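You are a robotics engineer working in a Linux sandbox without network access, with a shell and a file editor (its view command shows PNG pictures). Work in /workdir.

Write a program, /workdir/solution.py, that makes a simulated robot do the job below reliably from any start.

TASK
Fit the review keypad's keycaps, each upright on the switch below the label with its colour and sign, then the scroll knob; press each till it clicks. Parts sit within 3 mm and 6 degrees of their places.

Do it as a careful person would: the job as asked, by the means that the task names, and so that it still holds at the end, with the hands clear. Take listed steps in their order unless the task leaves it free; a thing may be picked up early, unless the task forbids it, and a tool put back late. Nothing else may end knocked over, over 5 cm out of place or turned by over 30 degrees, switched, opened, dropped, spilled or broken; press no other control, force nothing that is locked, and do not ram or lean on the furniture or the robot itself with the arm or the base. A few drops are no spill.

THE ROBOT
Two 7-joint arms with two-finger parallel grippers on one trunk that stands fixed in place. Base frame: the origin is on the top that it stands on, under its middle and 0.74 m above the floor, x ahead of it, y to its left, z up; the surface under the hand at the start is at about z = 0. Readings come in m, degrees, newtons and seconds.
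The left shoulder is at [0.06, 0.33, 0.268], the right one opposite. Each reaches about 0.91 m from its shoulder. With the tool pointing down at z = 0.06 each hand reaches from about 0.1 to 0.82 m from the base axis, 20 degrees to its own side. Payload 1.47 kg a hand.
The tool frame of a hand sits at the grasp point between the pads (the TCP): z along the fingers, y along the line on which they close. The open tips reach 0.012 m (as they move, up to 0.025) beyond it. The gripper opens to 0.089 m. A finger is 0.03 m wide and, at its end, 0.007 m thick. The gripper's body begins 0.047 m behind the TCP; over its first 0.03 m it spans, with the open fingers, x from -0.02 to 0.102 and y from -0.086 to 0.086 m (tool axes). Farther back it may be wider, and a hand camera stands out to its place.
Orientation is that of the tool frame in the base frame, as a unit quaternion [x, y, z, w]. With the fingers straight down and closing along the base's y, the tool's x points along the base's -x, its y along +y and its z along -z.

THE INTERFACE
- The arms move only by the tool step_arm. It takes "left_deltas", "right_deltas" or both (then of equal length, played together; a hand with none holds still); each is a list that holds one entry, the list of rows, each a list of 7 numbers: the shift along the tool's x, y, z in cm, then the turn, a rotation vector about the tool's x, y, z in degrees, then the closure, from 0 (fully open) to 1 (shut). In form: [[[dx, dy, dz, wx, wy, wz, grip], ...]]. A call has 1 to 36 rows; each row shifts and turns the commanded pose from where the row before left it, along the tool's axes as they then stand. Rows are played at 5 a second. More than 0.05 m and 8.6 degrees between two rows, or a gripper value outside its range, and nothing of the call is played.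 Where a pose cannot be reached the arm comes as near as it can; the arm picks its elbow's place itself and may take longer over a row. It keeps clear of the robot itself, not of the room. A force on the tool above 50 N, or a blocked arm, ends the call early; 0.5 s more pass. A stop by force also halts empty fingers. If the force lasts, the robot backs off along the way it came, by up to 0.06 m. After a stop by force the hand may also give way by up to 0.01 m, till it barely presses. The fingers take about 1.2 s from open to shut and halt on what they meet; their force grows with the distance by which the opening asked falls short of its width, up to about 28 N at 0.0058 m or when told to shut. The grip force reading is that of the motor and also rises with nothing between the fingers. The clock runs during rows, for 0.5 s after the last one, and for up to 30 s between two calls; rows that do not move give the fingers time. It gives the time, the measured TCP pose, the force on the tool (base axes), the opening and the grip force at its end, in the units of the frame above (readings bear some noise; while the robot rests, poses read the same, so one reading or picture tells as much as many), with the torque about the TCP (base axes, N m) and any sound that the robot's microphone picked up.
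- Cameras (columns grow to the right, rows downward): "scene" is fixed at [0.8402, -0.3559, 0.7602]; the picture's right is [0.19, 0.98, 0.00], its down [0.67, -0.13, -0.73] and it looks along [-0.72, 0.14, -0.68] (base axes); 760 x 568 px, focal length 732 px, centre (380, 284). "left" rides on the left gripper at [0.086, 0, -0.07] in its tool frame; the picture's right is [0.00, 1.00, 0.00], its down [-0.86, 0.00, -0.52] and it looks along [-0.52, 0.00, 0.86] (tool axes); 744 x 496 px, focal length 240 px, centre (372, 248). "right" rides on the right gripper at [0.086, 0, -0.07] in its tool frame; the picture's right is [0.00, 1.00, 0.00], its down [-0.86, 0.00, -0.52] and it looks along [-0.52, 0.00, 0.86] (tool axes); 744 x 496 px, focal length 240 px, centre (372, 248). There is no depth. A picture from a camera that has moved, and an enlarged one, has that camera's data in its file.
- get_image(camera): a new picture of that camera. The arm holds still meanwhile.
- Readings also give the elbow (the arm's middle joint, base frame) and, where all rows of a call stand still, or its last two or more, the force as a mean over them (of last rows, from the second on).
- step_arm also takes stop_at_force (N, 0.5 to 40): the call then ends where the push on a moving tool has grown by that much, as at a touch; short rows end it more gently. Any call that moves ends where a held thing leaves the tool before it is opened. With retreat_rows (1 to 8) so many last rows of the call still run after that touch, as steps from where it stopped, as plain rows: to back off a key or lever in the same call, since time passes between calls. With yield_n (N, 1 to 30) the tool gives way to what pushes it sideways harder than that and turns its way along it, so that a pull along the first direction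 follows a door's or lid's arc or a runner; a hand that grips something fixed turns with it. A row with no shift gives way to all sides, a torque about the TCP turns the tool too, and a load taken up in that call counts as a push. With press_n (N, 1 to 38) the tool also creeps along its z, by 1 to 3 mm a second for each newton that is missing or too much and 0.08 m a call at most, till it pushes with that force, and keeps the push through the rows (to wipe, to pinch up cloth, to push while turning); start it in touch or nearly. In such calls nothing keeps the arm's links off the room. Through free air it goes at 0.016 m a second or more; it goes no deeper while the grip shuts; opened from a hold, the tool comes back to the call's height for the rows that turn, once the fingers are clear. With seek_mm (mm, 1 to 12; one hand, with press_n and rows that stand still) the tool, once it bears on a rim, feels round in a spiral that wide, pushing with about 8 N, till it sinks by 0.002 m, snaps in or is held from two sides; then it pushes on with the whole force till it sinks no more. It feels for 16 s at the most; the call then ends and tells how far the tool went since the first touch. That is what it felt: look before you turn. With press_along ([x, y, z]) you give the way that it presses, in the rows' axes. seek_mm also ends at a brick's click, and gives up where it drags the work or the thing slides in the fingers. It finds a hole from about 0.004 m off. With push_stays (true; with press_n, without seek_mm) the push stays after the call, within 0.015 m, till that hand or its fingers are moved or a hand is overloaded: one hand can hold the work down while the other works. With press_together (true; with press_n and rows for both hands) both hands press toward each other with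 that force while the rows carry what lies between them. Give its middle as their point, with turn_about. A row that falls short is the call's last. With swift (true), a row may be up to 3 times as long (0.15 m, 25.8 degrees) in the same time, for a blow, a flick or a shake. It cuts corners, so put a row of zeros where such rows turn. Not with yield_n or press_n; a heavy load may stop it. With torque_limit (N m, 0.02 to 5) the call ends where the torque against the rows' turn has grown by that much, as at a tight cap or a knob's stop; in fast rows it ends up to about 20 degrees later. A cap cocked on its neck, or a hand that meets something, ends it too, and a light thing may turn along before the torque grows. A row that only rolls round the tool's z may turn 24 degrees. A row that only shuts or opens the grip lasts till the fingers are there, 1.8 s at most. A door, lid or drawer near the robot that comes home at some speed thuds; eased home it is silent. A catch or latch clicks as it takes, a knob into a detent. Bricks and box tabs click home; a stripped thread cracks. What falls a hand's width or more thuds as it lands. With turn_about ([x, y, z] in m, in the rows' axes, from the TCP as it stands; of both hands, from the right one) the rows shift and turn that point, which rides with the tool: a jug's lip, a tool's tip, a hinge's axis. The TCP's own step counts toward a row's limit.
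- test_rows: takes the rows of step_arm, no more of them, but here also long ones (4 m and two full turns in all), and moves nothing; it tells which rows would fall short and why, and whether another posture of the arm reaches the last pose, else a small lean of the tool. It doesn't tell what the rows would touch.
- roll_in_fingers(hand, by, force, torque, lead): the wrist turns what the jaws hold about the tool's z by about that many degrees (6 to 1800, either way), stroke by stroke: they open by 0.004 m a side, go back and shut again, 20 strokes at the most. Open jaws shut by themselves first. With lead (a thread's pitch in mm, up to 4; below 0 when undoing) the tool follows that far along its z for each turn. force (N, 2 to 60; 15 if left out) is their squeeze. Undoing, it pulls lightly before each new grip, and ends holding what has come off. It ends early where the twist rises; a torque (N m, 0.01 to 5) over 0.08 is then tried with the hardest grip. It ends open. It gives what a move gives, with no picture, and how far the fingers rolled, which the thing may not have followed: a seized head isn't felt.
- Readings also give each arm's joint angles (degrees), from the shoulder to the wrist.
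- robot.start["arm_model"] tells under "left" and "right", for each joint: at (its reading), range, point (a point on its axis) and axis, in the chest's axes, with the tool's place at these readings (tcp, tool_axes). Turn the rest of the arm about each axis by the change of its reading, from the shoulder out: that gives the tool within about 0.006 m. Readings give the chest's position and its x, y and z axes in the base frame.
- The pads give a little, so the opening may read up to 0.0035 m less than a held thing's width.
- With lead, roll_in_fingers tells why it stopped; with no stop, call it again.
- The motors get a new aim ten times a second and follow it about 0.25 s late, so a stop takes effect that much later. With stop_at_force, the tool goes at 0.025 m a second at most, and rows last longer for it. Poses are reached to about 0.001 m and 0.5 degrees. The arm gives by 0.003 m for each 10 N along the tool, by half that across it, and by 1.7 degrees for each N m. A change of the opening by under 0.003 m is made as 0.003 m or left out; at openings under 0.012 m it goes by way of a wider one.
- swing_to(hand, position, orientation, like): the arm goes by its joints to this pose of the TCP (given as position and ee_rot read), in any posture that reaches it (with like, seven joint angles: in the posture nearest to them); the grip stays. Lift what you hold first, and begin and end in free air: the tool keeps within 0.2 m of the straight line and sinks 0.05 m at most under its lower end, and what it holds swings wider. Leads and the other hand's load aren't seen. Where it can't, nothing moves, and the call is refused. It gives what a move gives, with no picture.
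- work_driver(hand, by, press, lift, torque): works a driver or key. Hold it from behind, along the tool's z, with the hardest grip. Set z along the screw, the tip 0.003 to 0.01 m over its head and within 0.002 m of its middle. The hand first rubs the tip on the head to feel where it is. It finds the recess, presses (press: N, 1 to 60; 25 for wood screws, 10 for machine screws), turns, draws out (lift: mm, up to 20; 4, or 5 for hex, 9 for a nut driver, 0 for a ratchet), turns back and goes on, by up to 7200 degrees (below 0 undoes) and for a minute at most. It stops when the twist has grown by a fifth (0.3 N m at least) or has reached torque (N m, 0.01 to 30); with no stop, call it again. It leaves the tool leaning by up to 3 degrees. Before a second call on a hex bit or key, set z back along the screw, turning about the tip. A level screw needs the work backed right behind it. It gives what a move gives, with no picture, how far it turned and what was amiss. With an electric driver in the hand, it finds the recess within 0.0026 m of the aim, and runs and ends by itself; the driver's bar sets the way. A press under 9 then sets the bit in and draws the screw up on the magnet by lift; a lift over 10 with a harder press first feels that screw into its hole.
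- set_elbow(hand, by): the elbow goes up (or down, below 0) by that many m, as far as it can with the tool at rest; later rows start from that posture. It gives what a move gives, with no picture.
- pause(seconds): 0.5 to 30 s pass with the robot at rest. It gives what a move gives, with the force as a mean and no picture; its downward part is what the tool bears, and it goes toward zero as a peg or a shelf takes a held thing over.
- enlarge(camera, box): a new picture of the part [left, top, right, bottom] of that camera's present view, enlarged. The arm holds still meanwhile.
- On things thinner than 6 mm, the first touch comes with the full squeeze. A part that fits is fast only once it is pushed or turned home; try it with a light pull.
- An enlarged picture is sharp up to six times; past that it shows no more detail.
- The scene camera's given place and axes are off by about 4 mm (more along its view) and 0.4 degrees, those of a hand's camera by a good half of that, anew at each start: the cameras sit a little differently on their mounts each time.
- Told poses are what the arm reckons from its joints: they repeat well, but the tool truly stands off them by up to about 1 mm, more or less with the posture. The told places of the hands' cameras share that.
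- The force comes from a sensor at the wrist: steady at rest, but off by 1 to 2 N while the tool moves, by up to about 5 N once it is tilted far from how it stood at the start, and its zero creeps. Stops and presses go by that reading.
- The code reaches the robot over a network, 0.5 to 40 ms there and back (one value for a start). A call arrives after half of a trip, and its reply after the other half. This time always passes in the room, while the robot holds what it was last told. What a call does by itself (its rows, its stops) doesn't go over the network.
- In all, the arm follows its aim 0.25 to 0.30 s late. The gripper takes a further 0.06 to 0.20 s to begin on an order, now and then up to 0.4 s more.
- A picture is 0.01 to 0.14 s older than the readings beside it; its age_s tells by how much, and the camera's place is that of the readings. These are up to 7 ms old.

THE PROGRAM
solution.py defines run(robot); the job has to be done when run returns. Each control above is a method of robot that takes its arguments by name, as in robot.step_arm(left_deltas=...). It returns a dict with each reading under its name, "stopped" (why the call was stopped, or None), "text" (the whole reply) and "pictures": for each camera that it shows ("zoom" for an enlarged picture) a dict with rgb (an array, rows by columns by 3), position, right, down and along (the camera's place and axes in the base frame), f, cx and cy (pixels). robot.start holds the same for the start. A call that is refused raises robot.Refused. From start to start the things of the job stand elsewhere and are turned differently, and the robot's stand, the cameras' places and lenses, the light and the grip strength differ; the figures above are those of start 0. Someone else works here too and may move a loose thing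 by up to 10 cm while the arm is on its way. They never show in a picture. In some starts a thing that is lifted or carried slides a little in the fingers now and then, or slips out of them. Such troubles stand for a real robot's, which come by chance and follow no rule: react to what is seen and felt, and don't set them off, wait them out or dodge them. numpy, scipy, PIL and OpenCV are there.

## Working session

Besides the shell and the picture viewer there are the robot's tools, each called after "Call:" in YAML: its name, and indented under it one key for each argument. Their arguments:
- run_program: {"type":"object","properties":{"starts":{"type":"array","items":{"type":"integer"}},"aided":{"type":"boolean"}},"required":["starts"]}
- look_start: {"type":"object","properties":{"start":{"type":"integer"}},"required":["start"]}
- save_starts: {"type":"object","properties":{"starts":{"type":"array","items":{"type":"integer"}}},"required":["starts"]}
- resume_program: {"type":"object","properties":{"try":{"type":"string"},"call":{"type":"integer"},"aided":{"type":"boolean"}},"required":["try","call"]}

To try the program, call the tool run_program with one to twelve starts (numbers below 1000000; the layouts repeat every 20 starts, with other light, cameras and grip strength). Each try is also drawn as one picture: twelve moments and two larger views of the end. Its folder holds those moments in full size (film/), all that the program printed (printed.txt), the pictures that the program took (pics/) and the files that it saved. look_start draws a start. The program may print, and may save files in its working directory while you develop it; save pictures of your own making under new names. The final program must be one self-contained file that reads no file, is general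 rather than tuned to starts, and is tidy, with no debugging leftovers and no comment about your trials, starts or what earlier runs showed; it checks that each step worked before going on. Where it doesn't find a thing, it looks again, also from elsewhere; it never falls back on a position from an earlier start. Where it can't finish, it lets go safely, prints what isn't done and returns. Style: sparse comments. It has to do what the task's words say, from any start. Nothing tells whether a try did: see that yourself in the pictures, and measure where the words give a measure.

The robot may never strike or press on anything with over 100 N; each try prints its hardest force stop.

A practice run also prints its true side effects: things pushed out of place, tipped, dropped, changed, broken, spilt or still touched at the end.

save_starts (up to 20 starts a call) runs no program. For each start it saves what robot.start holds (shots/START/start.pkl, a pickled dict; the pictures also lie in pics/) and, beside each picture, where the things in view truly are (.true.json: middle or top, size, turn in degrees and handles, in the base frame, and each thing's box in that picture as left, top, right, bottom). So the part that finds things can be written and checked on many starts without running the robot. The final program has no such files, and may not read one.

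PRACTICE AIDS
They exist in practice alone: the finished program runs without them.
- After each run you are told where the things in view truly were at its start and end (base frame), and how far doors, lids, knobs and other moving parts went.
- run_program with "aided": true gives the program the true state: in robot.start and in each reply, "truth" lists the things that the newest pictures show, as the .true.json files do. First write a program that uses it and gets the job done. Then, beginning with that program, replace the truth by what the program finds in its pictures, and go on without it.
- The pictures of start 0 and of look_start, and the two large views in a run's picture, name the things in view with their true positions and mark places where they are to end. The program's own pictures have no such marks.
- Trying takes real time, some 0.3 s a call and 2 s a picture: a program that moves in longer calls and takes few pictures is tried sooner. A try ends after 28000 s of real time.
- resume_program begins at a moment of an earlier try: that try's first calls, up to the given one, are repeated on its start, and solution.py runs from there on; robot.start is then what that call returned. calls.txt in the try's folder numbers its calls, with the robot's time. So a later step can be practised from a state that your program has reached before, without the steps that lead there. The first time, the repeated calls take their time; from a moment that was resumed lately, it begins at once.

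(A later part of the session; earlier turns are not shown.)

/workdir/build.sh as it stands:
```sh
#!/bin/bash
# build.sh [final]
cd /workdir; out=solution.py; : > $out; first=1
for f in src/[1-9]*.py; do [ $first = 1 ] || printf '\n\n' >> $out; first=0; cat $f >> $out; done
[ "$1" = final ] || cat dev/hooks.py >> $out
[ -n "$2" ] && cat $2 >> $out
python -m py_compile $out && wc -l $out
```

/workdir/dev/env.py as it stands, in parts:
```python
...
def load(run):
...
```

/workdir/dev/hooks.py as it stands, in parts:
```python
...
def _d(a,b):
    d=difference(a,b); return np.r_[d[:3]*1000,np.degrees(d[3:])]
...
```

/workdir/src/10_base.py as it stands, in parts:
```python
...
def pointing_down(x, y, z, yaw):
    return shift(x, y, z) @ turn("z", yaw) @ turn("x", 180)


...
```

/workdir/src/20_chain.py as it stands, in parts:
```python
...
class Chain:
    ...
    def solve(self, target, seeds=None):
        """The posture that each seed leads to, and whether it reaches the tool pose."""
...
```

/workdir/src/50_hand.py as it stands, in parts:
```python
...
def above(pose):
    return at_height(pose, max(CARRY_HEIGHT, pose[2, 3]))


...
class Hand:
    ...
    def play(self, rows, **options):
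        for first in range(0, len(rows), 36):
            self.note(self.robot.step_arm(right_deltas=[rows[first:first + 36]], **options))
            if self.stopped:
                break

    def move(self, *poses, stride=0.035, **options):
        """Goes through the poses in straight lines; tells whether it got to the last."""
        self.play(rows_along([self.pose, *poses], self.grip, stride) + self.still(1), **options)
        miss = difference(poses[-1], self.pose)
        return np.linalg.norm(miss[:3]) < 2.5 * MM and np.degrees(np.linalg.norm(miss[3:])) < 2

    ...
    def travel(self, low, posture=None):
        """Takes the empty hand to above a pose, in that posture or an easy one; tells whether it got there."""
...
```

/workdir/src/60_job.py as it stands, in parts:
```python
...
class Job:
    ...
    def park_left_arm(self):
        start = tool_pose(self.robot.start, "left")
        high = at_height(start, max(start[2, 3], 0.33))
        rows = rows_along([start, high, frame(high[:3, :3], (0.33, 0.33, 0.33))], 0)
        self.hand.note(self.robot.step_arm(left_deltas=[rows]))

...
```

```bash
cd /workdir && sed -n 1,420p src/60_job.py
```

```text
# ---------------------------------------------------------------- the job

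FLAT = [4 * MM] * 3 + [0.005, 0.005, 0.1]       # leeway of a fit to something that stands level
ALL_ROUND = range(0, 360, 5)
OVERVIEWS = [(0.28, -0.15, 180), (0.36, -0.3, 90), (0.36, 0.0, -90), (0.42, -0.15, 180)]
MOST_TRIES = 6


def grip_from_above(yaw, rise=GRIP_RISE):
    return turn("z", yaw) @ shift(z=rise) @ turn("x", 180)


class Job:
    def __init__(self, robot):
        self.robot, self.hand = robot, Hand(robot)
        self.caps = [Keycap(f"{width} mm keycap for the switch at ({x}, {y}) mm", x * MM, y * MM, width * MM)
                     for x, y, width in SWITCHES]
        self.knob = Knob()
        self.parts = self.caps + [self.knob]
        self.keypad = None
        self.holding, self.held = None, None    # the part in the fingers and its pose in the tool frame
        self.vacant = []                        # places that parts were taken from

    def work(self):
        self.park_left_arm()
        self.find_keypad()
        self.calibrate()
        self.read_labels()
        self.survey(self.parts)
        for group in (self.caps, [self.knob]):
            while waiting := [part for part in group if not part.home]:
                part = min(waiting, key=lambda part: (part.tries, -self.radius(part.pose)))
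                if part.tries == MOST_TRIES:
                    raise Trouble("too many tries")
                try:
                    self.mount(part)
                except Trouble as trouble:
                    print(f"{part.name}: {trouble}")
                    part.tries += 1
                    self.recover(part)
        self.inspect()

    def radius(self, pose):
        return 0 if pose is None else np.linalg.norm(pose[:2, 3] - self.hand.chain.shoulder[:2])

    def park_left_arm(self):
        start = tool_pose(self.robot.start, "left")
        high = at_height(start, max(start[2, 3], 0.33))
        rows = rows_along([start, high, frame(high[:3, :3], (0.33, 0.33, 0.33))], 0)
        self.hand.note(self.robot.step_arm(left_deltas=[rows]))

    def overviews(self):
        """Takes the camera to one place after another high over the desk."""
        for x, y, yaw in OVERVIEWS:
            if self.hand.travel(self.hand.vantage(x, y, 0, yaw, 0.42)):
                yield

    # ------------------------------------------------------------ the keypad

    def fitted_boxes(self, keypad):
        return [part.box(keypad @ part.seat @ shift(z=-1.5 * MM), 1.4 * MM) for part in self.parts if part.on]

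    def keypad_edges(self, view, keypad):
        """The labels' outlines and the fitted keycaps' signs, where nothing hides them."""
        boxes = self.hand.boxes() + self.fitted_boxes(keypad)
        if self.holding:
            boxes.append(self.holding.box(self.hand.pose @ self.held, 2 * MM))
        edges = [cap.label_edges() for cap in self.caps]
        for cap in self.caps:
            if cap.home:
                sign = cap.sign.edges[::len(cap.sign.edges.points) // 20]
                edges.append(Edges(carry(cap.seat, sign.points), sign.tangents, sign.contrast))
        edges = sum(edges[1:], edges[0])
        return edges[view.shows(carry(keypad, edges.points), boxes)]

    def measure_keypad(self, guess, doubt=4 * MM, tilt=0.015):
        """From a new picture, the share of the keypad's edges that agree and its pose; None if it isn't there."""
        points = carry(guess, self.keypad_edges(self.hand.whole_view(), guess).points)
        if len(points) < 30:
            return 0, None
        view = self.hand.look(np.vstack([points + side * (doubt + 2 * MM) for side in np.vstack([np.eye(3), -np.eye(3)])]))
        leeway = [doubt, doubt, min(doubt, 0.4 * tilt), tilt, tilt, 10 * doubt]
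        pose = guess
        for reaches in ((max(1.5 * doubt, 2 * MM), 2 * MM), (MM, 0.6 * MM)):
            pose, agree = fit(view, guess, self.keypad_edges(view, pose), leeway, reaches, pose)
        return (agree.mean(), pose) if agree.mean() > 0.6 and agree.sum() > 25 else (0, None)

    def follow_keypad(self, doubt):
        _, keypad = self.measure_keypad(self.keypad, doubt, tilt=0.003)
        if keypad is None:
            raise Trouble("the keypad isn't where it was")
        self.keypad = keypad

    def keypad_views(self):
        """Looks at the keypad's last place from one side after another: its pose as seen, or None."""
        for yaw in (180, 100, 260, 140, 220, 0):
            if self.hand.travel(self.hand.vantage(*carry(self.keypad, (-0.015, 0.015, 0)), yaw, 0.21)):
                yield self.measure_keypad(self.keypad)[1]

    def find_keypad(self):
        seen = None if self.keypad is None else next(self.keypad_views(), None)
        self.keypad = at_height(levelled(self.search_keypad() if seen is None else seen), PAD_SIZE[2])

    def search_keypad(self):
        """Looks for the pattern that the labels and fitted keycaps make on the dark plate."""
        pitch = 2 * MM
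        x, y = grid(PAD_SIZE[:2], pitch)
        pattern = np.zeros(x.shape)
        for cap in self.caps:
            column = abs(x - cap.seat[0, 3]) < cap.size[0] / 2
            pattern[column & (abs(y - cap.label[1, 3]) < LABEL_HEIGHT / 2)] = 1
            pattern[column & (abs(y - cap.seat[1, 3]) < CAP_DEPTH / 2)] = cap.on
        pattern = detail(cv2.GaussianBlur(pattern, (0, 0), 1))
        plane, size = shift(0.33, -0.1, PAD_SIZE[2] + CAP_HEIGHT * np.mean([cap.on for cap in self.caps])), (0.6, 0.9)
        for _ in self.overviews():
            picture = self.hand.look(carry(plane, rectangle(0, 0, 0, *size, 3).points)).flat(plane, size, pitch)
            vivid = detail(2 * picture.max(2) - picture.min(2))
            found = [(score, *self.measure_keypad(at_height(plane @ pose, PAD_SIZE[2])))
                     for score, pose in distinct(matches(vivid, pattern, pitch, range(0, 360, 3), 0.35), 0.02, 3)]
            score, agreement, pose = max(found, key=lambda match: match[0] + match[1], default=(0, 0, None))
            if agreement > 0.8:
                return pose
        raise Trouble("the keypad is nowhere to be seen")

    def calibrate(self):
        """Finds how the camera sits on the hand from three views of the keypad."""
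        hand = self.hand

        def residuals(state):
            mount, keypad = hand.told_mount @ twist(state[:6]), self.keypad @ twist(np.r_[state[6:8], 0, 0, 0, state[8]])
            misses = [difference(keypad, tool @ mount @ sight) / ([0.4 * MM] * 3 + [0.002] * 3) for tool, sight in sights]
            return np.concatenate(misses + [state[:6] / ([3 * MM] * 3 + [0.005] * 3)])

        for _ in range(3):
            sights = [(hand.pose, inverse(hand.pose @ hand.mount) @ seen)
                      for seen in islice(self.keypad_views(), 3) if seen is not None]
            if len(sights) == 3:
                result = least_squares(residuals, np.zeros(9), x_scale=MM)
                if abs(result.fun).max() < 5:
                    hand.mount = hand.told_mount @ twist(result.x[:6])
                    self.keypad = hand.pose @ hand.mount @ sights[-1][1]
                    return
            self.find_keypad()
        raise Trouble("the keypad can't be measured")

    def read_labels(self):
        for _ in range(2):
            for keypad in self.keypad_views():
                if keypad is None:
                    break
                for cap in self.caps:
                    if cap.sign is None:
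                        cap.read_label(self.hand.look(cap.corners(keypad @ cap.label, 0)), keypad)
                if all(cap.sign for cap in self.caps):
                    return
            self.find_keypad()
        raise Trouble("a label can't be read")

    def sits(self, part, keypad):
        seat = keypad @ part.seat
        view = self.hand.look(part.corners(seat, 6 * MM))
        score, _, pose = locate(part, view, [seat], 5 * MM, (-5, 0, 5), FLAT, self.hand.boxes())
        return score > 0.6 and apart(pose, seat) < 3 * MM and abs(wrap(yaw_of(pose) - yaw_of(seat))) < 6

    def inspect(self):
        """Looks whether every part sits on its seat."""
        unseen = self.parts
        for keypad in islice(self.keypad_views(), 4):
            if keypad is not None:
                unseen = [part for part in unseen if not self.sits(part, keypad)]
            if not unseen:
                return
        for part in unseen:
            print(f"Not sure: the {part.name} clicked, but isn't seen on its seat.")

    # ------------------------------------------------------------ loose parts

    def sightings(self, plane, size):
        """The loose parts on a patch of the desk: (score, pose, part)."""
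        view = self.hand.look(carry(plane, rectangle(0, 0, 0, *size, 3).points))
        picture = view.flat(plane, size, MM)
        taken = [cap.label for cap in self.caps] + [part.seat for part in self.parts if part.on]
        taken = view.project(carry(self.keypad, np.array(taken)[:, :3, 3]))
        found = []
        for part in (part for part in self.parts if not part.on):
            for _, rough in distinct(part.search(view, plane, picture, MM, range(0, 360, 15), 0.6), 8 * MM, 8):
                gap = np.linalg.norm(taken - view.project(rough[:3, 3]), axis=1).min() * view.grain(rough[:3, 3])
                if gap > 8 * MM and part.has_colour(view, rough):
                    score, _, pose = locate(part, view, [rough], 4 * MM, ALL_ROUND, FLAT)
                    if score > 0.8:
                        found.append((score, pose, part))
        return found

    def survey(self, wanted):
        """Looks the desk over, patch by patch and from several sides, until these parts are found."""
        known = [part.pose for part in wanted if part.pose is not None]
        centre = known[0] if known else shift(0.3, -0.3)
        patches = [shift(centre[0, 3] + 0.15 * i, centre[1, 3] + 0.24 * j, 0.02) for i in range(-3, 4) for j in range(-4, 5)]
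        patches = [patch for patch in patches if 0.07 < patch[0, 3] < 0.62 and -0.7 < patch[1, 3] < 0.3]
        patches.append(shift(*carry(self.keypad, 0.022 * UP)))
        centre = at_height(centre, max(centre[2, 3], 0.02))
        patches.sort(key=lambda patch: apart(patch, centre) + 8 * abs(patch[2, 3] - centre[2, 3]))
        for _ in self.overviews():
            found, assigned = [], {}
            for patch in patches:
                if self.hand.whole_view().shows(patch[None, :3, 3], self.hand.boxes())[0]:
                    found += self.sightings(patch, (0.2, 0.29))
                    assigned = self.assign(found)
                    if all(part in assigned for part in wanted):
                        break
            for part, pose in assigned.items():
                part.pose = pose
            wanted = [part for part in wanted if part not in assigned]
            if not wanted:
                return
        for part in wanted:
            part.pose = None

    def assign(self, found):
        """Gives each sighting to the part it is most like; twins go by their last place, else by their turn."""
        common = np.degrees(np.angle(sum(score ** 20 * np.exp(1j * np.radians(yaw_of(pose))) for score, pose, _ in found)))

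        def merit(sighting):
            score, pose, part = sighting
            if part.pose is not None:
                return score + 0.03 * (apart(pose, part.pose) < 0.01)
            return score + 0.03 * (abs(wrap(yaw_of(pose) - common)) < 90)

        assigned = {}
        for score, pose, part in sorted(found, key=merit, reverse=True):
            best = max(other[0] for other in found if apart(pose, other[1]) < 0.012)
            if part not in assigned and score > best - 0.025 and all(apart(pose, other) > 0.012 for other in assigned.values()):
                assigned[part] = pose
        return assigned

    # ------------------------------------------------------------ planning

    def fingers_fit(self, part, tool, opening):
        """Whether the fingers, open that wide, are clear of the other parts and the keypad."""
        boxes = [other.box(self.keypad @ other.seat if other.on else other.pose, 1.5 * MM)
                 for other in self.parts if other is not part and (other.on or other.pose is not None)]
        boxes.append((self.keypad @ shift(z=-PAD_SIZE[2] / 2), PAD_SIZE + 3 * MM))
        tips = [(x, side * (opening / 2 + y), TIP) for side in (-1, 1) for y in (0, FINGER_THICKNESS)
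                for x in np.linspace(-0.5, 0.5, 5) * FINGER_WIDTH]
        return not hidden(carry(tool, tips), tool[:3, 3] + UP, boxes).any()

    def span(self, part, grip):
        """The part's width between the fingers."""
        return part.size[1] if part is self.knob else abs(grip[:3, 1]) @ part.size

    def plans(self, part, routes):
        """Of the routes (grip, where the part goes, extra cost), those that the arm can do, easiest first."""
        hand, chain, ranked = self.hand, self.hand.chain, []
        for grip, goal, extra in routes:
            if not self.fingers_fit(part, part.pose @ grip, self.span(part, grip) + 8 * MM):
                continue
            (takes, take_strain), (puts, put_strain) = (chain.options(pose @ grip, CARRY_HEIGHT) for pose in (part.pose, goal))
            for kind in set(chain.wrist_kind(takes)) & set(chain.wrist_kind(puts)):
                first, last = chain.wrist_kind(takes) == kind, chain.wrist_kind(puts) == kind
                costs = (take_strain[first] + 0.3 * chain.effort(hand.posture[None], takes[first])[0]
                         + (put_strain[last] + 2 * chain.effort(takes[first], puts[last])).min(1))
                ranked.append((costs.min() + extra, grip, goal, takes[first][costs.argmin()]))
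        for _, grip, goal, posture in sorted(ranked, key=lambda plan: plan[0]):
            if hand.reaches(part.pose @ grip) and hand.reaches(goal @ grip):
                yield grip, goal, posture

    def direct_routes(self, part):
        """Fingers go between the rows, as keycaps in a row stand too close; the camera best faces the labels."""
        seat = self.keypad @ part.seat
        for angle in (0, 180):
            extra = 0.7 * (np.cos(np.radians(angle)) * (part.seat[0, 3] + 0.016) > 0.02)
            for yaw in range(0, 360, 45) if part is self.knob else [angle]:
                yield grip_from_above(yaw), seat @ turn("z", angle - yaw), extra

    def staging_routes(self, part):
        """Any grip, to a free place where the arm has more room."""
        for place in self.free_places(part)[:1]:
            for angle in range(0, 360, 90):
                for lean, offset in ((0, 0), (0, -5), (0, 5), (-12, 0), (12, 0), (-20, -4), (20, 4)):
                    grip = (turn("z", angle) @ shift(offset * MM, 0, -8 * MM) @ turn("y", lean)
                            @ grip_from_above(0, GRIP_RISE + (8 + abs(lean) / 10) * MM))
                    yield grip, place @ turn("z", yaw_of(part.pose)), abs(lean) / 10 + abs(offset) / 10

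    def free_places(self, part):
        """Where the part can be laid, best first."""
        others = [other.pose for other in self.parts if other is not part and not other.on and other.pose is not None]

        def room(place):
            off_keypad = (abs(carry(inverse(self.keypad), place[:3, 3])) - PAD_SIZE / 2)[:2].max() + 0.011
            return min([apart(place, other) for other in others] + [off_keypad, 0.06])

        places = [place @ shift(z=part.size[2]) for place in self.vacant if room(place) > 0.036]
        return sorted(places, key=lambda place: 0.1 * abs(self.radius(place) - 0.3) - room(place))

    # ------------------------------------------------------------ handling

    def mount(self, part):
        if part.on:
            self.come_back_to(part)
        else:
            if part.pose is None:
                raise Trouble("not found")
            goal = self.fetch(part, self.direct_routes(part))
            if goal is None:
                self.restage(part)
                goal = self.fetch(part, self.direct_routes(part))
            if goal is None:
                raise Trouble("no grip suits its place")
            self.set_on(part, goal)
        if not part.home:
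            self.press_home(part)
        self.hand.rise(CARRY_HEIGHT)

    def restage(self, part):
        goal = self.fetch(part, self.staging_routes(part))
        if goal is None:
            raise Trouble("no grip reaches it")
        self.lay_down(part, goal)

    def fetch(self, part, routes):
        """Takes the part by a route on which the arm can also carry it: where it is to go, or None."""
        hand = self.hand
        for grip, goal, posture in islice(self.plans(part, routes), 4):
            hand.open_to(self.span(part, grip) + 10 * MM)
            tool = part.pose @ grip
            if hand.travel(tool, posture) and hand.way_over(goal @ grip, first=[shift(z=-2 * MM) @ tool, above(tool)]):
                self.take(part, grip)
                return goal
        return None

    def take(self, part, grip):
        hand, span = self.hand, self.span(part, grip)
        view = hand.look(part.corners(part.pose, 0.012))
        score, _, pose = locate(part, view, [part.pose], 0.012, ALL_ROUND, FLAT, hand.boxes(body=False))
        if score < 0.8 or not part.has_colour(view, pose):
            raise Trouble("it isn't where it was")
        turned = abs(wrap(yaw_of(pose) - yaw_of(part.pose))) > 12
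        part.pose = levelled(pose)
        target = part.pose @ grip
        if turned or not self.fingers_fit(part, target, span + 6 * MM):
            raise Trouble("it has been moved")
        if not (hand.move(shift(z=0.018) @ target) and hand.feel_to(target)):
            raise Trouble("the fingers didn't get round it")
        hand.open_to(0)
        if abs(hand.opening - span) > 3 * MM:
            hand.open_to(max(hand.opening, span) + 8 * MM)
            raise Trouble("the fingers didn't shut on it")
        self.holding, self.held, hand.dropped = part, inverse(hand.pose) @ part.pose, False
        self.held[1, 3] = 0
        if part.pose[2, 3] < part.size[2] + 8 * MM:
            self.vacant.append(shift(*part.pose[:3, 3] - part.size[2] * UP))
        hand.rise(CARRY_HEIGHT)
        self.check_hold()

    def check_hold(self):
        hand = self.hand
        if hand.dropped:
            hand.play(hand.still(6))
            hand.dropped = False
        if hand.opening < 12 * MM:
            self.holding.pose, self.holding = at_height(levelled(hand.pose @ self.held), 0.02), None
            raise Trouble("it slipped out of the fingers")

    def carry_over(self, tool):
        arrived = self.hand.glide(tool)
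        self.check_hold()
        if not arrived:
            raise Trouble("the arm finds no way to carry it")

    def measure_held(self):
        """Updates the held part's pose in the tool frame; it may have slid or turned between the pads."""
        self.check_hold()
        hand, part = self.hand, self.holding
        view = hand.look(part.corners(hand.pose @ self.held, 6 * MM))
        middle = self.held[:3, 3]
        guesses = [hand.pose @ shift(*middle + slide * MM * UP) @ turn("y", tip) @ shift(*-middle) @ self.held
                   for slide in (0, 2.5, 5, 7.5, -2.5) for tip in (0, -7, 7, -14, 14, -22, 22)]
        boxes = hand.boxes(body=False) + self.fitted_boxes(self.keypad)
        leeway = [3 * MM] * 3 + [0.03, 0.03, 0.02]
        found = [locate(part, view, guesses[:1], 8 * MM, (-3, 0, 3), leeway, boxes)]
        if found[0][1] < 0.85:
            found.append(locate(part, view, guesses, 8 * MM, (-3, 0, 3), leeway, boxes))
        pose = max(found, key=lambda match: match[1])[2]
        if pose is None:
            raise Trouble("it doesn't sit right in the fingers")
        self.held = inverse(hand.pose) @ pose

    def lay_down(self, part, goal):
        hand = self.hand
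        target = goal @ inverse(self.held)
        self.carry_over(target)
        hand.move(shift(z=0.03) @ target)
        hand.feel_to(shift(z=-4 * MM) @ target)
        self.check_hold()
        if hand.pose[2, 3] > target[2, 3] + 10 * MM:
            self.vacant = [place for place in self.vacant if apart(place, goal) > 0.02]
            raise Trouble("something lies where it was to go")
        part.pose = at_height(levelled(hand.pose @ self.held), goal[2, 3])
        self.let_go()
        hand.rise(CARRY_HEIGHT)

    def let_go(self):
        self.hand.open_to(self.hand.opening + 6 * MM)
        self.holding = None

    def seated(self, part):
        """The tool pose that has the held part on its seat."""
        target = self.keypad @ part.seat @ inverse(self.held)
        if part is self.knob:
            spin = yaw_of(self.hand.pose) - yaw_of(target)
            target = self.keypad @ part.seat @ turn("z", spin) @ inverse(self.held)
        return target

    def set_on(self, part, goal):
        """Puts the held part onto its stem and lets go of it."""
        hand = self.hand
        self.carry_over(goal @ inverse(self.held))
        self.measure_held()
        self.follow_keypad(3 * MM)
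        if not (hand.move(at_height(self.seated(part), hand.pose[2, 3] - 4 * MM))
```

```bash
cd /workdir && sed -n 421,900p src/60_job.py
```

```text
                and hand.feel_to(shift(z=part.travel + 5 * MM) @ self.seated(part))):
            raise Trouble("something is in the way over its place")
        hand.clicked = False
        for x, y in ((0, 0), (0, 0), (-1, 0), (1, 0), (0, 1), (0, -1), (-2, 0), (2, 0)):
            self.measure_held()
            self.follow_keypad(0.7 * MM)
            hand.settle_at(shift(z=part.travel + 2 * MM) @ self.seated(part) @ shift(0.8 * x * MM, 0.8 * y * MM))
            if self.enters(part):
                break
            hand.move(at_height(hand.pose, self.seated(part)[2, 3] + part.travel + 5 * MM), stride=4 * MM)
        else:
            raise Trouble("it doesn't go onto its stem")
        if not hand.clicked:
            self.follow_keypad(0.7 * MM)
            if apart(hand.pose, self.seated(part)) > 2.5 * MM:
                raise Trouble("it went down beside its stem")
        self.let_go()
        part.on, part.home = True, hand.clicked

    def enters(self, part):
        """Lowers the held part with a light push; tells whether it went over its stem."""
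        hand = self.hand
        for _ in range(3):
            hand.press(7, side_force=1.5)
            self.check_hold()
            if hand.clicked or hand.pose[2, 3] < self.seated(part)[2, 3] + STEM_ENTERED:
                return True
            if hand.force[2] > 4:
                break
        return False

    def come_back_to(self, part):
        seat = self.keypad @ part.seat
        if not any(self.hand.travel(seat @ grip_from_above(yaw, TIP)) for yaw in (0, 180, 90, 270)):
            raise Trouble("the arm doesn't get to it")
        self.follow_keypad(3 * MM)

    def press_home(self, part):
        """Presses the part with the shut fingertips, harder and harder, till it clicks."""
        hand, seat = self.hand, self.keypad @ part.seat
        home = pointing_down(*seat[:3, 3] + TIP * UP, yaw_of(hand.pose))
        ready = shift(z=7 * MM) @ home
        if not hand.move(at_height(hand.pose, ready[2, 3]), ready, stride=8 * MM):
            raise Trouble("the fingers don't get over it")
        hand.open_to(0)
        hand.clicked = False
        for force in (8, 16, 24, 31, 38, 38):
            if apart(hand.pose, home) > 3 * MM:
                hand.move(at_height(hand.pose, ready[2, 3]), ready, stride=8 * MM)
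            hand.press(force, side_force=3)
            height = hand.pose[2, 3] - home[2, 3]
            if force > 8 and not -2.5 * MM < height < STEM_ENTERED:
                part.on, part.pose = False, shift(z=max(height, 0)) @ seat
                raise Trouble("it doesn't sit right on its stem")
            if hand.clicked or hand.stopped:
                break
        else:
            # The arm yields like a spring: aiming this much deeper pushes with about 45 N.
            hand.move(shift(z=-13.5 * MM) @ hand.pose, stride=3 * MM)
            hand.move(ready, stride=8 * MM)
        part.home = hand.clicked
        if not part.home:
            raise Trouble("it didn't click")

    def put_back(self):
        hand, part = self.hand, self.holding
        hand.rise(CARRY_HEIGHT)
        self.check_hold()
        for place in self.free_places(part)[:4]:
            for yaw in (yaw_of(hand.pose @ self.held), yaw_of(part.pose)):
                goal = place @ turn("z", yaw)
                tool = goal @ inverse(self.held)
                if self.fingers_fit(part, tool, hand.opening + 8 * MM) and hand.way_over(tool):
                    return self.lay_down(part, goal)
        return self.lay_down(part, part.pose)

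    def empty_hand(self):
        for _ in range(3):
            try:
                if self.holding:
                    self.put_back()
            except Trouble as trouble:
                print(f"Putting a part back: {trouble}")
        if self.holding:
            self.hand.feel_to(at_height(self.hand.pose, TIP + 2 * MM))
            self.let_go()
        self.hand.rise(CARRY_HEIGHT)

    def recover(self, part):
        self.empty_hand()
        self.find_keypad()
        if not part.on:
            self.survey([part])

    def leave(self):
        self.empty_hand()
        self.hand.rise(0.2)
        self.hand.open_to(FULL_OPENING)


def run(robot):
    job = Job(robot)
    try:
        job.work()
    except (Trouble, robot.Refused) as trouble:
        print(f"Giving up: {trouble}")
    job.leave()
    for part in job.parts:
        if not part.home:
            print(f"Not done: the {part.name} is {'not clicked home' if part.on else 'not fitted'}.")
```

```bash
cd /workdir && ls runs | tail -8; ls runs/*017* ; cat dev/x3.py; cat dev/trb.sh; cat dev/ins.py; sed -n 1,200p runs/*017*/printed.txt 2>/dev/null | cut -c1-200 | tail -130
```

```text
014_start13
014_start2
015_start13
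016_start20
016_start32
016_start33
016_start35
017_start32
calls.txt
film
film.png
pics
printed.txt
solution.py
views.pkl
def _mv(h,r,*poses,**k):
    if any(s in STATE['stack'] for s in ('set_on','press_home')): say('    move',r,STATE['stack'][-1],len(poses),'miss',_d(poses[-1],h.pose),'from',_d(poses[-1],STATE['p0'])[:3],'F',h.force)
wrapm(Hand,'move',_mv,lambda h,*a,**k: STATE.update(p0=h.pose))
def _lk(h,v,p):
    d=_d(STATE['p1'],h.pose)
    if abs(d).max()>.15: say('    picture pose',d)
wrapm(Hand,'look',_lk,lambda h,*a,**k: STATE.update(p1=h.pose))
wrapm(Hand,'open_to',lambda h,r,o: say('    open',h.opening,_d(STATE['p2'],h.pose),'F',h.force),lambda h,*a,**k: STATE.update(p2=h.pose))
_m=Job.mount
def mount(j,p):
    STATE['n']=STATE.get('n',0)+1
    if STATE['n']>4: raise SystemError
    _m(j,p)
Job.mount=mount
#!/bin/bash
for f in /workdir/runs/$1*/printed.txt; do echo "## $f"; grep -E "^[A-Za-z]|no swing|no way|stopped in|Trace|Error|False" $f | cut -c1-${2:-210}; done
import sys,re,glob,numpy as np
np.set_printoptions(precision=1,suppress=True,linewidth=200)
def arr(s): return np.array([float(x) for x in re.search(r'\[([^\[\]]*)\]',s).group(1).split()])
S=[];M=[]
for d in sys.argv[1:]:
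  for f in sorted(glob.glob(f'/workdir/runs/{d}*/printed.txt')):
    out=f.split('/')[-2]+': '; n=0
    for l in open(f):
        t=re.sub(r'^\[[^]]*\] *','',l.strip())
        if t.startswith('== mount'): name=t.split()[2]; n=0; P=[]
        elif t.startswith('settled'): n+=1; P.append(None)
        elif t.startswith('press 7'): P[-1]=arr(t)
        elif t.startswith('IN '):
            a=arr(t); out+=f'{name}:{n} '
            S.append((name=='knob',*P[-1][:3],*a[:3])); M+=[(name=='knob',*p[:3]) for p in P[:-1]]
    print(out)
S=np.array(S);M=np.array(M)
for k in (0,1):
    s=S[S[:,0]==k,1:];m=M[M[:,0]==k,1:]
    np.set_printoptions(precision=2)
    print('knob' if k else 'caps','ok',len(s),'p,IN mean',s.mean(0),'sd',s.std(0),'\n   miss',len(m),m.mean(0),m.std(0))
[  82|  34]   at down [ 264.73 -258.11   20.23] yaw -90.4 tilt [-0.04  0.1 ]
[  82|  34]   at undo [ 316.29 -391.52   18.12] yaw 179.7 tilt [-0.37  0.22]
[  82|  34]   at done [ 212.36 -300.73   22.57] yaw -81.2 tilt [ 0.43 -0.05]
[  82|  34]   at knob [ 211.8  -388.9    22.13] yaw 0.0 tilt [-0.04 -0.04]
[  82|  34] == mount report try 0
[  88|  34]   route yaw 86 -> -12 [  2. -15.  11. 159.   5.  35. -77.]
[  91|  38]     open 0.0324 [ 0.02 -0.05  0.46  0.03  0.   -0.01] F [ 0.1 -0.2  0. ]
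[  98|  41]     picture pose [-0.15 -0.77 -0.08 -0.02  0.05 -0.07]
[ 110|  45]     open 0.0221 [ 0.84  0.54 -0.1   0.    0.    0.  ] F [0.1 0.  0. ]
[ 116|  47]   taken [ 369.26 -264.23   20.73] yaw -94.5 tilt [0. 0.] [0.96 0.98] open 0.0221 J [  4. -15.   9. 159.   4.  36. -76.]
[ 129|  51]     move True set_on 4 miss [ 0.8  -0.5  -0.1   0.27 -0.03  0.02] from [ 78.2  141.39  -0.19] F [ 0.  -0.3 -0.3]
[ 131|  51]     picture pose [-1.08 -0.18  0.17 -0.1   0.07  0.06]
[ 131|  51]    held #22 [ 0.13  0.1  13.46] d [-0.18  0.1  -0.39 -0.2  -0.23 -0.12] [0.96 0.99]
[ 133|  51]    pad #23 [-0.03 -0.13 -0.09 -0.01  0.    0.01] 0.99
[ 136|  52]     move True set_on 1 miss [ 0.66  0.57 -0.46  0.15  0.11  0.04] from [-0.16 -0.34 -4.  ] F [-0.1 -0.2 -0.3]
[ 141|  54]     move True set_on 1 miss [-0.42  0.28  0.03  0.15  0.11  0.04] from [  0.73   0.64 -17.96] F [ 0.  -0.1 -0.1]
[ 142|  54]     picture pose [-0.76 -0.6   0.15 -0.01  0.08  0.1 ]
[ 142|  54]    held #24 [ 0.3   0.09 13.3 ] d [-0.17 -0.01  0.16  0.11  0.16  0.  ] [0.97 0.97]
[ 144|  54]    pad #25 [-0.21 -0.16  0.02 -0.01 -0.02 -0.01] 1.00
[ 148|  55]     move True settle_at 2 miss [ 1.66  0.04 -0.01 -0.25 -0.15 -0.44] from [-1.27 -0.18 -2.96] F [0.1 0.  0. ]
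[ 152|  56]     move True settle_at 2 miss [-0.5  -0.01  0.09  0.22 -0.08  0.14] from [ 1.66  0.04 -0.01] F [ 0.1  0.  -0.4]
[ 156|  58]     move True settle_at 2 miss [ 0.37  0.72 -0.01 -0.26 -0.26  0.14] from [-0.5  -0.01  0.09] F [-0.2 -0.1 -0.2]
[ 156|  58]    settled [ 0.37  0.72 -0.01 -0.26 -0.26  0.14]
[ 163|  59]    press 7 [ 1.52 -0.13 -1.61 -0.25 -0.15  0.14] F [-1.4 -1.1  8.6]
[ 164|  59]     picture pose [-1.07 -0.31  0.12 -0.    0.02 -0.02]
[ 164|  59]    pad #26 [ 0.11 -0.02 -0.13 -0.01  0.03  0.01] 1.00
[ 165|  59]    held #27 [ 0.26  0.1  13.34] d [ 0.04  0.01 -0.04  0.06 -0.04  0.  ] [0.97 0.96]
[ 165|  59]   IN report [ 0.54 -0.43 -1.57 -0.32 -0.2   0.13]
[ 170|  61]     open 0.0283 [ 0.88  0.36 -0.22 -0.01 -0.14  0.02] F [ 0.1 -0.1  0. ]
[ 173|  63]     move False press_home 2 miss [-0.47  0.97  2.87  0.11 -0.01 -0.11] from [ 1.12 -0.19 15.87] F [ 0.1  0.  -0.2]
report: the fingers don't get over it
[ 191|  70]    pad #28 [ 0.16  0.25  0.08  0.05  0.   -0.01] 1.00
[ 191|  70] keypad [ 305.48 -110.39   20.  ] yaw 167.8 tilt [0. 0.]
[ 191|  70] == mount remove try 0
[ 192|  70]   route yaw -88 -> 168 [-17. -16.   7. 160.   3.  35.  75.]
[ 194|  72]     open 0.0324 [ 0.03  0.1  -0.04  0.01 -0.01 -0.06] F [ 0.  -0.2 -0.2]
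[ 210|  78]     picture pose [-0.87  0.03 -0.12  0.02 -0.01  0.15]
[ 221|  82]     open 0.0221 [-0.   0.  -0.1  0.   0.   0. ] F [-0.1 -0.1  0.1]
[ 227|  84]   taken [ 369.31 -384.59   19.35] yaw -87.4 tilt [0. 0.] [0.98 0.97] open 0.0221 J [-18. -15.   8. 159.   4.  36.  74.]
[ 252|  91]     move True set_on 4 miss [-0.84  0.36  0.31  0.1   0.03  0.01] from [ -56.55 -258.92   -1.53] F [-0.2 -0.4 -0.3]
[ 254|  91]    held #30 [ 0.44  0.07 14.37] d [ 0.78 -0.08 -2.71 -0.02  0.68  0.01] [0.81 0.97]
[ 255|  91]    pad #31 [-0.07 -0.06 -0.    0.04  0.01 -0.01] 1.00
[ 259|  92]     move True set_on 1 miss [ 0.24 -0.25  0.27 -0.02 -0.16  0.  ] from [ 0.18  0.55 -4.  ] F [-0.2 -0.2 -0.2]
[ 263|  94]     move True set_on 1 miss [ 0.06 -0.11  0.07 -0.02 -0.16  0.  ] from [  0.35  -0.2  -16.12] F [-0.2 -0.4 -0.3]
[ 264|  94]    held #32 [ 0.4   0.07 14.4 ] d [-0.04 -0.   -0.04 -0.25  0.05 -0.  ] [0.91 0.96]
[ 265|  94]    pad #33 [ 0.2  -0.09  0.16 -0.03 -0.03  0.  ] 0.98
[ 269|  95]     move True settle_at 2 miss [-0.56  0.25  0.04  0.05  0.31  0.01] from [ 0.   -0.28 -2.76] F [-0.1 -0.2  0. ]
[ 273|  96]     move True settle_at 2 miss [ 0.41 -0.47  0.35 -0.11 -0.14  0.01] from [-0.56  0.25  0.04] F [ 0.2 -0.2 -0.3]
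[ 277|  98]     move True settle_at 2 miss [-0.52  0.86 -0.86  0.05  0.31  0.12] from [ 0.41 -0.47  0.35] F [-0.2  0.1 -0.3]
[ 277|  98]    settled [-0.52  0.86 -0.86  0.05  0.31  0.12]
[ 284|  99]    stop/heard: None snap [ 368.9 -119.7   53.9] open 0.0221 ['mount', 'set_on', 'press']
[ 284|  99]    press 7 [-0.56  0.25  0.64  0.03  0.08  0.12] F [-0.4 -2.3  5.4]
[ 285|  99]     picture pose [ 0.16 -0.27 -0.02  0.    0.02  0.02]
[ 285|  99]    held #34 [ 1.12  0.07 13.65] d [ 0.72  0.01  0.76 -0.04 -0.44  0.02] [0.9  0.99]
[ 285|  99]   IN remove [ 0.22 -0.03 -0.13 -0.01  0.53  0.13]
[ 289| 101]     open 0.0283 [ 0.04  0.23  0.02 -0.03 -0.24 -0.14] F [ 0.  -0.2  0. ]
[ 292| 102] == mount reply try 0
[ 294| 102]   route yaw 89 -> -12 [-58.  24.  72. 133. 146. -45. 129.]
[ 296| 104]     open 0.0324 [ 0.31  0.03  0.1  -0.1   0.13 -0.24] F [-0.2 -0.1  0. ]
[ 316| 113]     picture pose [-0.15 -0.89 -0.25 -0.03  0.04 -0.08]
[ 327| 117]     open 0.0221 [-0.  -0.1 -0.1  0.   0.   0. ] F [ 0.2 -0.2  0.2]
[ 333| 119]   taken [ 368.66 -324.07   20.7 ] yaw -90.4 tilt [0. 0.] [0.97 0.97] open 0.0221 J [-58.  24.  72. 132. 146. -45. 128.]
[ 362| 127]     move True set_on 4 miss [-1.22  0.65 -1.4   0.14 -0.22 -0.27] from [138.97 200.01   0.25] F [-0.2 -0.2 -0.2]
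[ 363| 127]     picture pose [-0.97 -0.34 -0.39  0.    0.03  0.07]
[ 363| 127]    held #36 [ 0.25  0.05 13.44] d [ 0.08  0.05 -0.64  0.17 -0.59 -0.26] [0.96 1.  ]
[ 364| 127]    pad #37 [-0.19  0.39  0.11  0.06  0.02 -0.03] 0.96
[ 367| 129]     move True set_on 1 miss [-0.01  0.85  0.1   0.35 -0.05 -0.17] from [-2.27 -0.02 -4.02] F [-0.1 -0.1 -0.3]
[ 372| 130]     move True set_on 1 miss [ 0.56 -0.29  0.21 -0.12 -0.12 -0.17] from [  0.19   0.87 -19.  ] F [-0.2 -0.2 -0.2]
[ 373| 130]     picture pose [-1.05 -0.31 -0.21 -0.03 -0.01  0.05]
[ 373| 130]    held #38 [ 0.24  0.05 13.46] d [ 0.01 -0.   -0.02  0.06 -0.03  0.  ] [0.98 0.98]
[ 374| 130]    pad #39 [ 0.29  0.05  0.01 -0.03 -0.01  0.  ] 0.97
[ 378| 132]     move True settle_at 2 miss [ 0.82  0.44  0.44 -0.21 -0.14 -0.17] from [-0.16 -0.69 -3.06] F [-0.5 -0.2 -0.1]
[ 381| 133]     move True settle_at 2 miss [-0.   -0.1  -0.17  0.2   0.5   0.3 ] from [0.82 0.44 0.44] F [-0.2 -0.4 -0.2]
[ 381| 133]    settled [-0.   -0.1  -0.17  0.2   0.5   0.3 ]
[ 386| 134]    press 7 [ 0.62 -0.12 -1.36  0.09  0.51  0.42] F [ 1.  -0.9  0.2]
[ 388| 134]     picture pose [-0.99 -0.27 -0.33 -0.05 -0.01  0.01]
[ 388| 134]    pad #40 [-0.17 -0.14  0.   -0.03 -0.01  0.01] 0.96
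[ 389| 134]    held #41 [ 1.01  0.07 12.69] d [-0.77  0.01  0.77  0.11  0.64  0.02] [0.97 1.  ]
[ 389| 134]   IN reply [ 0.04 -0.32 -2.44 -0.07  1.15  0.4 ]
[ 393| 136]     open 0.0283 [1.   0.29 0.34 0.12 0.   0.01] F [-0.2 -0.4  0. ]
[ 395| 137]     move True press_home 2 miss [ 0.2   0.23  0.09 -0.13 -0.1  -0.12] from [ 0.04 -0.04 16.19] F [-0.2 -0.2 -0.1]
[ 398| 139]     open 0.0 [0.02 0.1  0.1  0.   0.   0.  ] F [-0.3 -0.1 -0.2]
[ 403| 140]    press 8 [-0.63 -0.12  1.41] F [-0.9 -1.9  8.3] J [-18.  65.  91. 138. 108. -73. -51.]
[ 408| 142]    press 16 [-0.65 -0.07  1.21] F [-0.9 -1.6 15.5]
[ 413| 144]    stop/heard: None snap [ 276.6 -100.3   64.4] open 0.0 ['mount', 'press_home', 'press']
[ 413| 144]    press 24 [-0.69  0.13  0.11] F [-1.8 -2.6 22.6]
[ 418| 146] == mount five try 0
[ 419| 146]   route yaw -95 -> 168 [-57.  16.  83. 140. 154. -40. -39.]
[ 421| 148]     open 0.0319 [-0.1   0.02  0.1   0.    0.    0.  ] F [-0.4 -0.1 -0.4]
[ 430| 152]     picture pose [-0.63  0.13 -0.17 -0.02  0.05  0.04]
[ 438| 156]     open 0.0221 [ 0.1  -0.01 -0.    0.   -0.    0.16] F [-0.3 -0.4  0.1]
[ 444| 157]   taken [ 317.47 -259.29   21.09] yaw -95.5 tilt [0. 0.] [0.98 0.96] open 0.0221 J [-58.  19.  85. 140. 150. -42. -35.]
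[ 455| 161]     move True set_on 4 miss [-0.34  0.85 -0.3  -0.15  0.14 -0.01] from [ -83.6  -104.24   -0.43] F [-0.1 -0.3 -0.1]
[ 456| 161]     picture pose [ 0.11 -0.24 -0.    0.07  0.02  0.01]
[ 456| 161]    held #43 [ 0.47  0.15 13.71] d [ 0.07 -0.15 -0.89  0.11  0.29 -0.12] [0.93 0.96]
[ 458| 161]    pad #44 [ 0.27  0.2   0.34 -0.39  0.32  0.11] 0.77
[ 460| 162]     move True set_on 1 miss [-0.05 -0.22 -0.01 -0.01  0.09  0.11] from [-0.5   1.35 -3.98] F [-0.3 -0.2  0. ]
[ 464| 164]     move True set_on 1 miss [-0.5   0.07  0.05 -0.01  0.09  0.11] from [ -0.13  -0.05 -17.45] F [-0.2 -0.2  0. ]
[ 465| 164]     picture pose [ 0.04 -0.26  0.02 -0.03 -0.01  0.1 ]
[ 465| 164]    held #45 [ 0.42  0.15 13.77] d [-0.05 -0.   -0.06 -0.04  0.21  0.01] [0.94 1.  ]
[ 467| 164]    pad #46 [ 0.08 -0.   -0.19  0.13 -0.23  0.18] 0.68
[ 470| 165]     move True settle_at 2 miss [-0.2   0.19  0.16 -0.18 -0.35 -0.19] from [-0.26 -0.13 -2.82] F [-0.3 -0.3 -0.2]
[ 470| 165]    settled [-0.2   0.19  0.16 -0.18 -0.35 -0.19]
[ 476| 167]    press 7 [-0.27  0.32 -1.14 -0.18 -0.35 -0.08] F [-0.9 -1.   7.1]
[ 477| 167]     picture pose [-0.07  0.07 -0.34  0.02 -0.05 -0.  ]
[ 477| 167]    pad #47 [-0.01 -0.52  0.23  0.13 -0.14  0.17] 0.83
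[ 478| 167]    held #48 [ 0.34  0.14 13.85] d [-0.08  0.01 -0.08  0.03  0.05  0.01] [0.94 0.98]
[ 478| 167]   IN five [-0.2  -0.09 -0.99 -0.26 -0.6   0.08]
[ 483| 169]     open 0.0283 [ 0.07 -0.08  0.24 -0.02  0.05  0.  ] F [-0.3 -0.4 -0.1]
[ 485| 170]     move True press_home 2 miss [ 0.41 -0.08  1.81  0.33 -0.15 -0.11] from [-0.57 -0.38 16.41] F [-0.3 -0.3 -0.3]
[ 488| 172]     open 0.0 [0. 0. 0. 0. 0. 0.] F [-0.1 -0.2 -0.4]
[ 493| 173]    press 8 [ 0.31 -0.05  1.09] F [-0.9 -1.5  6.8] J [ -5.  13.  56. 138. 161. -36.  78.]
[ 499| 175]    press 16 [ 0.31 -0.05  0.89] F [-1.8 -1.8 15.7]
[ 504| 177]    stop/heard: None snap [ 257.5 -139.1   64.3] open 0.0 ['mount', 'press_home', 'press']
[ 504| 177]    press 24 [ 0.65  0.28 -0.3 ] F [-3.6 -2.7 24.9]
Traceback (most recent call last):
  File "solution.py", line 1303, in run
    try: _run(robot)
         ~~~~^^^^^^^
  File "solution.py", line 1222, in run
    job.work()
    ~~~~~~~~^^
  File "solution.py", line 734, in work
    self.mount(part)
    ~~~~~~~~~~^^^^^^
  File "solution.py", line 1318, in mount
    if STATE['n']>4: raise SystemError
                     ^^^^^^^^^^^^^^^^^
SystemError
[ 508| 179] end
```

```bash
cd /workdir && sed -n 1,30p runs/017_start32/calls.txt | cut -c1-260; ls runs/017_start32/pics | head; cat runs/017_start32/pics/$(ls runs/017_start32/pics | grep json | sed -n 8p); grep -n "picture pose" runs/017_start32/printed.txt | head -30; python - <<'E'
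import pickle
s=pickle.load(open('/workdir/shots/32/start.pkl','rb')) if __import__('os').path.exists('/workdir/shots/32/start.pkl') else pickle.load(open('/workdir/shots/12/start.pkl','rb'))
print(s.keys()); print(s['right_position'],s['right_ee_rot'],{k:v for k,v in s['pictures']['right'].items() if k!='rgb'})
E
```

```text
1 3.4 s step_arm
2 9.0 s swing_to
3 10.0 s step_arm
4 10.0 s enlarge
5 10.9 s enlarge
6 10.9 s enlarge
7 11.0 s enlarge
8 12.7 s swing_to
9 13.6 s step_arm
10 13.6 s enlarge
11 16.1 s swing_to
12 17.1 s step_arm
13 17.1 s enlarge
14 22.0 s swing_to
15 23.0 s step_arm
16 23.0 s enlarge
17 29.5 s swing_to
18 30.5 s step_arm
19 30.5 s enlarge
20 30.6 s enlarge
21 30.6 s enlarge
22 30.7 s enlarge
23 30.8 s enlarge
24 30.8 s enlarge
25 30.9 s enlarge
26 30.9 s enlarge
27 31.0 s enlarge
28 31.1 s enlarge
29 31.1 s enlarge
30 31.2 s enlarge
000_left.json
000_left.png
000_right.json
000_right.png
000_scene.json
000_scene.png
005_zoom.json
005_zoom.png
006_zoom.json
006_zoom.png
{"position": [0.2721, -0.1298, 0.2304], "right": [0.003, 1.0, 0.0029], "down": [0.8563, -0.0041, 0.5164], "along": [0.5164, 0.0009, -0.8563], "f": 560.9, "cx": 353.3, "cy": 500.7, "age_s": 0.041}1:[  19|  10]     picture pose [-0.   -0.18  0.02 -0.08  0.08 -0.  ]
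7:[  38|  17]     picture pose [-0.23 -0.95 -0.08 -0.02  0.07 -0.02]
9:[  50|  23]     picture pose [-0.5   0.4  -0.11 -0.03  0.03  0.08]
12:[  65|  30]     picture pose [-0.1  -0.23 -0.16  0.01  0.05  0.06]
14:[  80|  34]     picture pose [ 0.08  0.05 -0.36 -0.03 -0.    0.01]
32:[  98|  41]     picture pose [-0.15 -0.77 -0.08 -0.02  0.05 -0.07]
36:[ 131|  51]     picture pose [-1.08 -0.18  0.17 -0.1   0.07  0.06]
41:[ 142|  54]     picture pose [-0.76 -0.6   0.15 -0.01  0.08  0.1 ]
49:[ 164|  59]     picture pose [-1.07 -0.31  0.12 -0.    0.02 -0.02]
61:[ 210|  78]     picture pose [-0.87  0.03 -0.12  0.02 -0.01  0.15]
77:[ 285|  99]     picture pose [ 0.16 -0.27 -0.02  0.    0.02  0.02]
84:[ 316| 113]     picture pose [-0.15 -0.89 -0.25 -0.03  0.04 -0.08]
88:[ 363| 127]     picture pose [-0.97 -0.34 -0.39  0.    0.03  0.07]
93:[ 373| 130]     picture pose [-1.05 -0.31 -0.21 -0.03 -0.01  0.05]
100:[ 388| 134]     picture pose [-0.99 -0.27 -0.33 -0.05 -0.01  0.01]
114:[ 430| 152]     picture pose [-0.63  0.13 -0.17 -0.02  0.05  0.04]
118:[ 456| 161]     picture pose [ 0.11 -0.24 -0.    0.07  0.02  0.01]
123:[ 465| 164]     picture pose [ 0.04 -0.26  0.02 -0.03 -0.01  0.1 ]
129:[ 477| 167]     picture pose [-0.07  0.07 -0.34  0.02 -0.05 -0.  ]
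dict_keys(['stopped', 'text', 'clock', 'left_position', 'left_ee_rot', 'left_wrist_force', 'left_ft_torque', 'left_opening', 'left_finger_force', 'left_joint angles', 'left_elbow', 'right_position', 'right_ee_rot', 'right_wrist_force', 'right_ft_torque', 'right_opening', 'right_finger_force', 'right_joint angles', 'right_elbow', 'chest position', 'chest axes', 'pictures', 'arm_model'])
[0.3464, -0.539, 0.3533] [0.001, 1.0, 0.0, 0.0] {'position': array([ 0.2605, -0.5386,  0.4238]), 'right': array([ 0.0014,  1.    , -0.002 ]), 'down': array([ 8.556e-01, -2.000e-04,  5.176e-01]), 'along': array([ 0.5176, -0.0024, -0.8556]), 'f': 239.7, 'cx': 372.0, 'cy': 248.0, 'age_s': 0.042}
```

```bash
cd /workdir && cat > dev/x4.py <<'E'

def run(robot):
    job=Job(robot); h=job.hand; job.park_left_arm()
    for (x,y,yaw,seed) in ((0.36,-0.12,168,None),(0.27,-0.10,-12,[-18,65,91,138,108,-73,-51])):
        low=pointing_down(x,y,0.075,yaw)
        post=None if seed is None else h.chain.solve(above(low),[seed])[0][0]
        print('travel',h.travel(low,post),h.posture.round())
        h.move(low); P=h.pose
        print('at',_d(low,P))
        def seq(name,rows,n=6):
            P=h.pose; print(name)
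            for i in range(n):
                h.play([r+[0,0,0,h.grip] for r in rows]); print('   ',_d(P,h.pose))
        seq('still',[[0,0,0]],2)
        seq('hop3',[[0,0,-.3],[0,0,.3],[0,0,0]])
        seq('hop3 +0.3x',[[0.03,0,-.3],[0,0,.3],[0,0,0]])
        seq('hop3 +0.3y',[[0,0.03,-.3],[0,0,.3],[0,0,0]])
        seq('hop3 -0.3x',[[-0.03,0,-.3],[0,0,.3],[0,0,0]])
        seq('hop8 slow -0.3y',[[0,-0.03,-.4],[0,0,-.4],[0,0,0],[0,0,.4],[0,0,.4],[0,0,0]])
        seq('hop8 slow +0.3x',[[0.03,0,-.4],[0,0,-.4],[0,0,0],[0,0,.4],[0,0,.4],[0,0,0]])
        seq('plain -0.3x',[[-0.03,0,0],[0,0,0]])
        seq('plain +0.3y',[[0,0.03,0],[0,0,0]])
        seq('down 1',[[0,0,.1],[0,0,0]])
E
./build.sh dev dev/x4.py
```

```text
1329 solution.py
```

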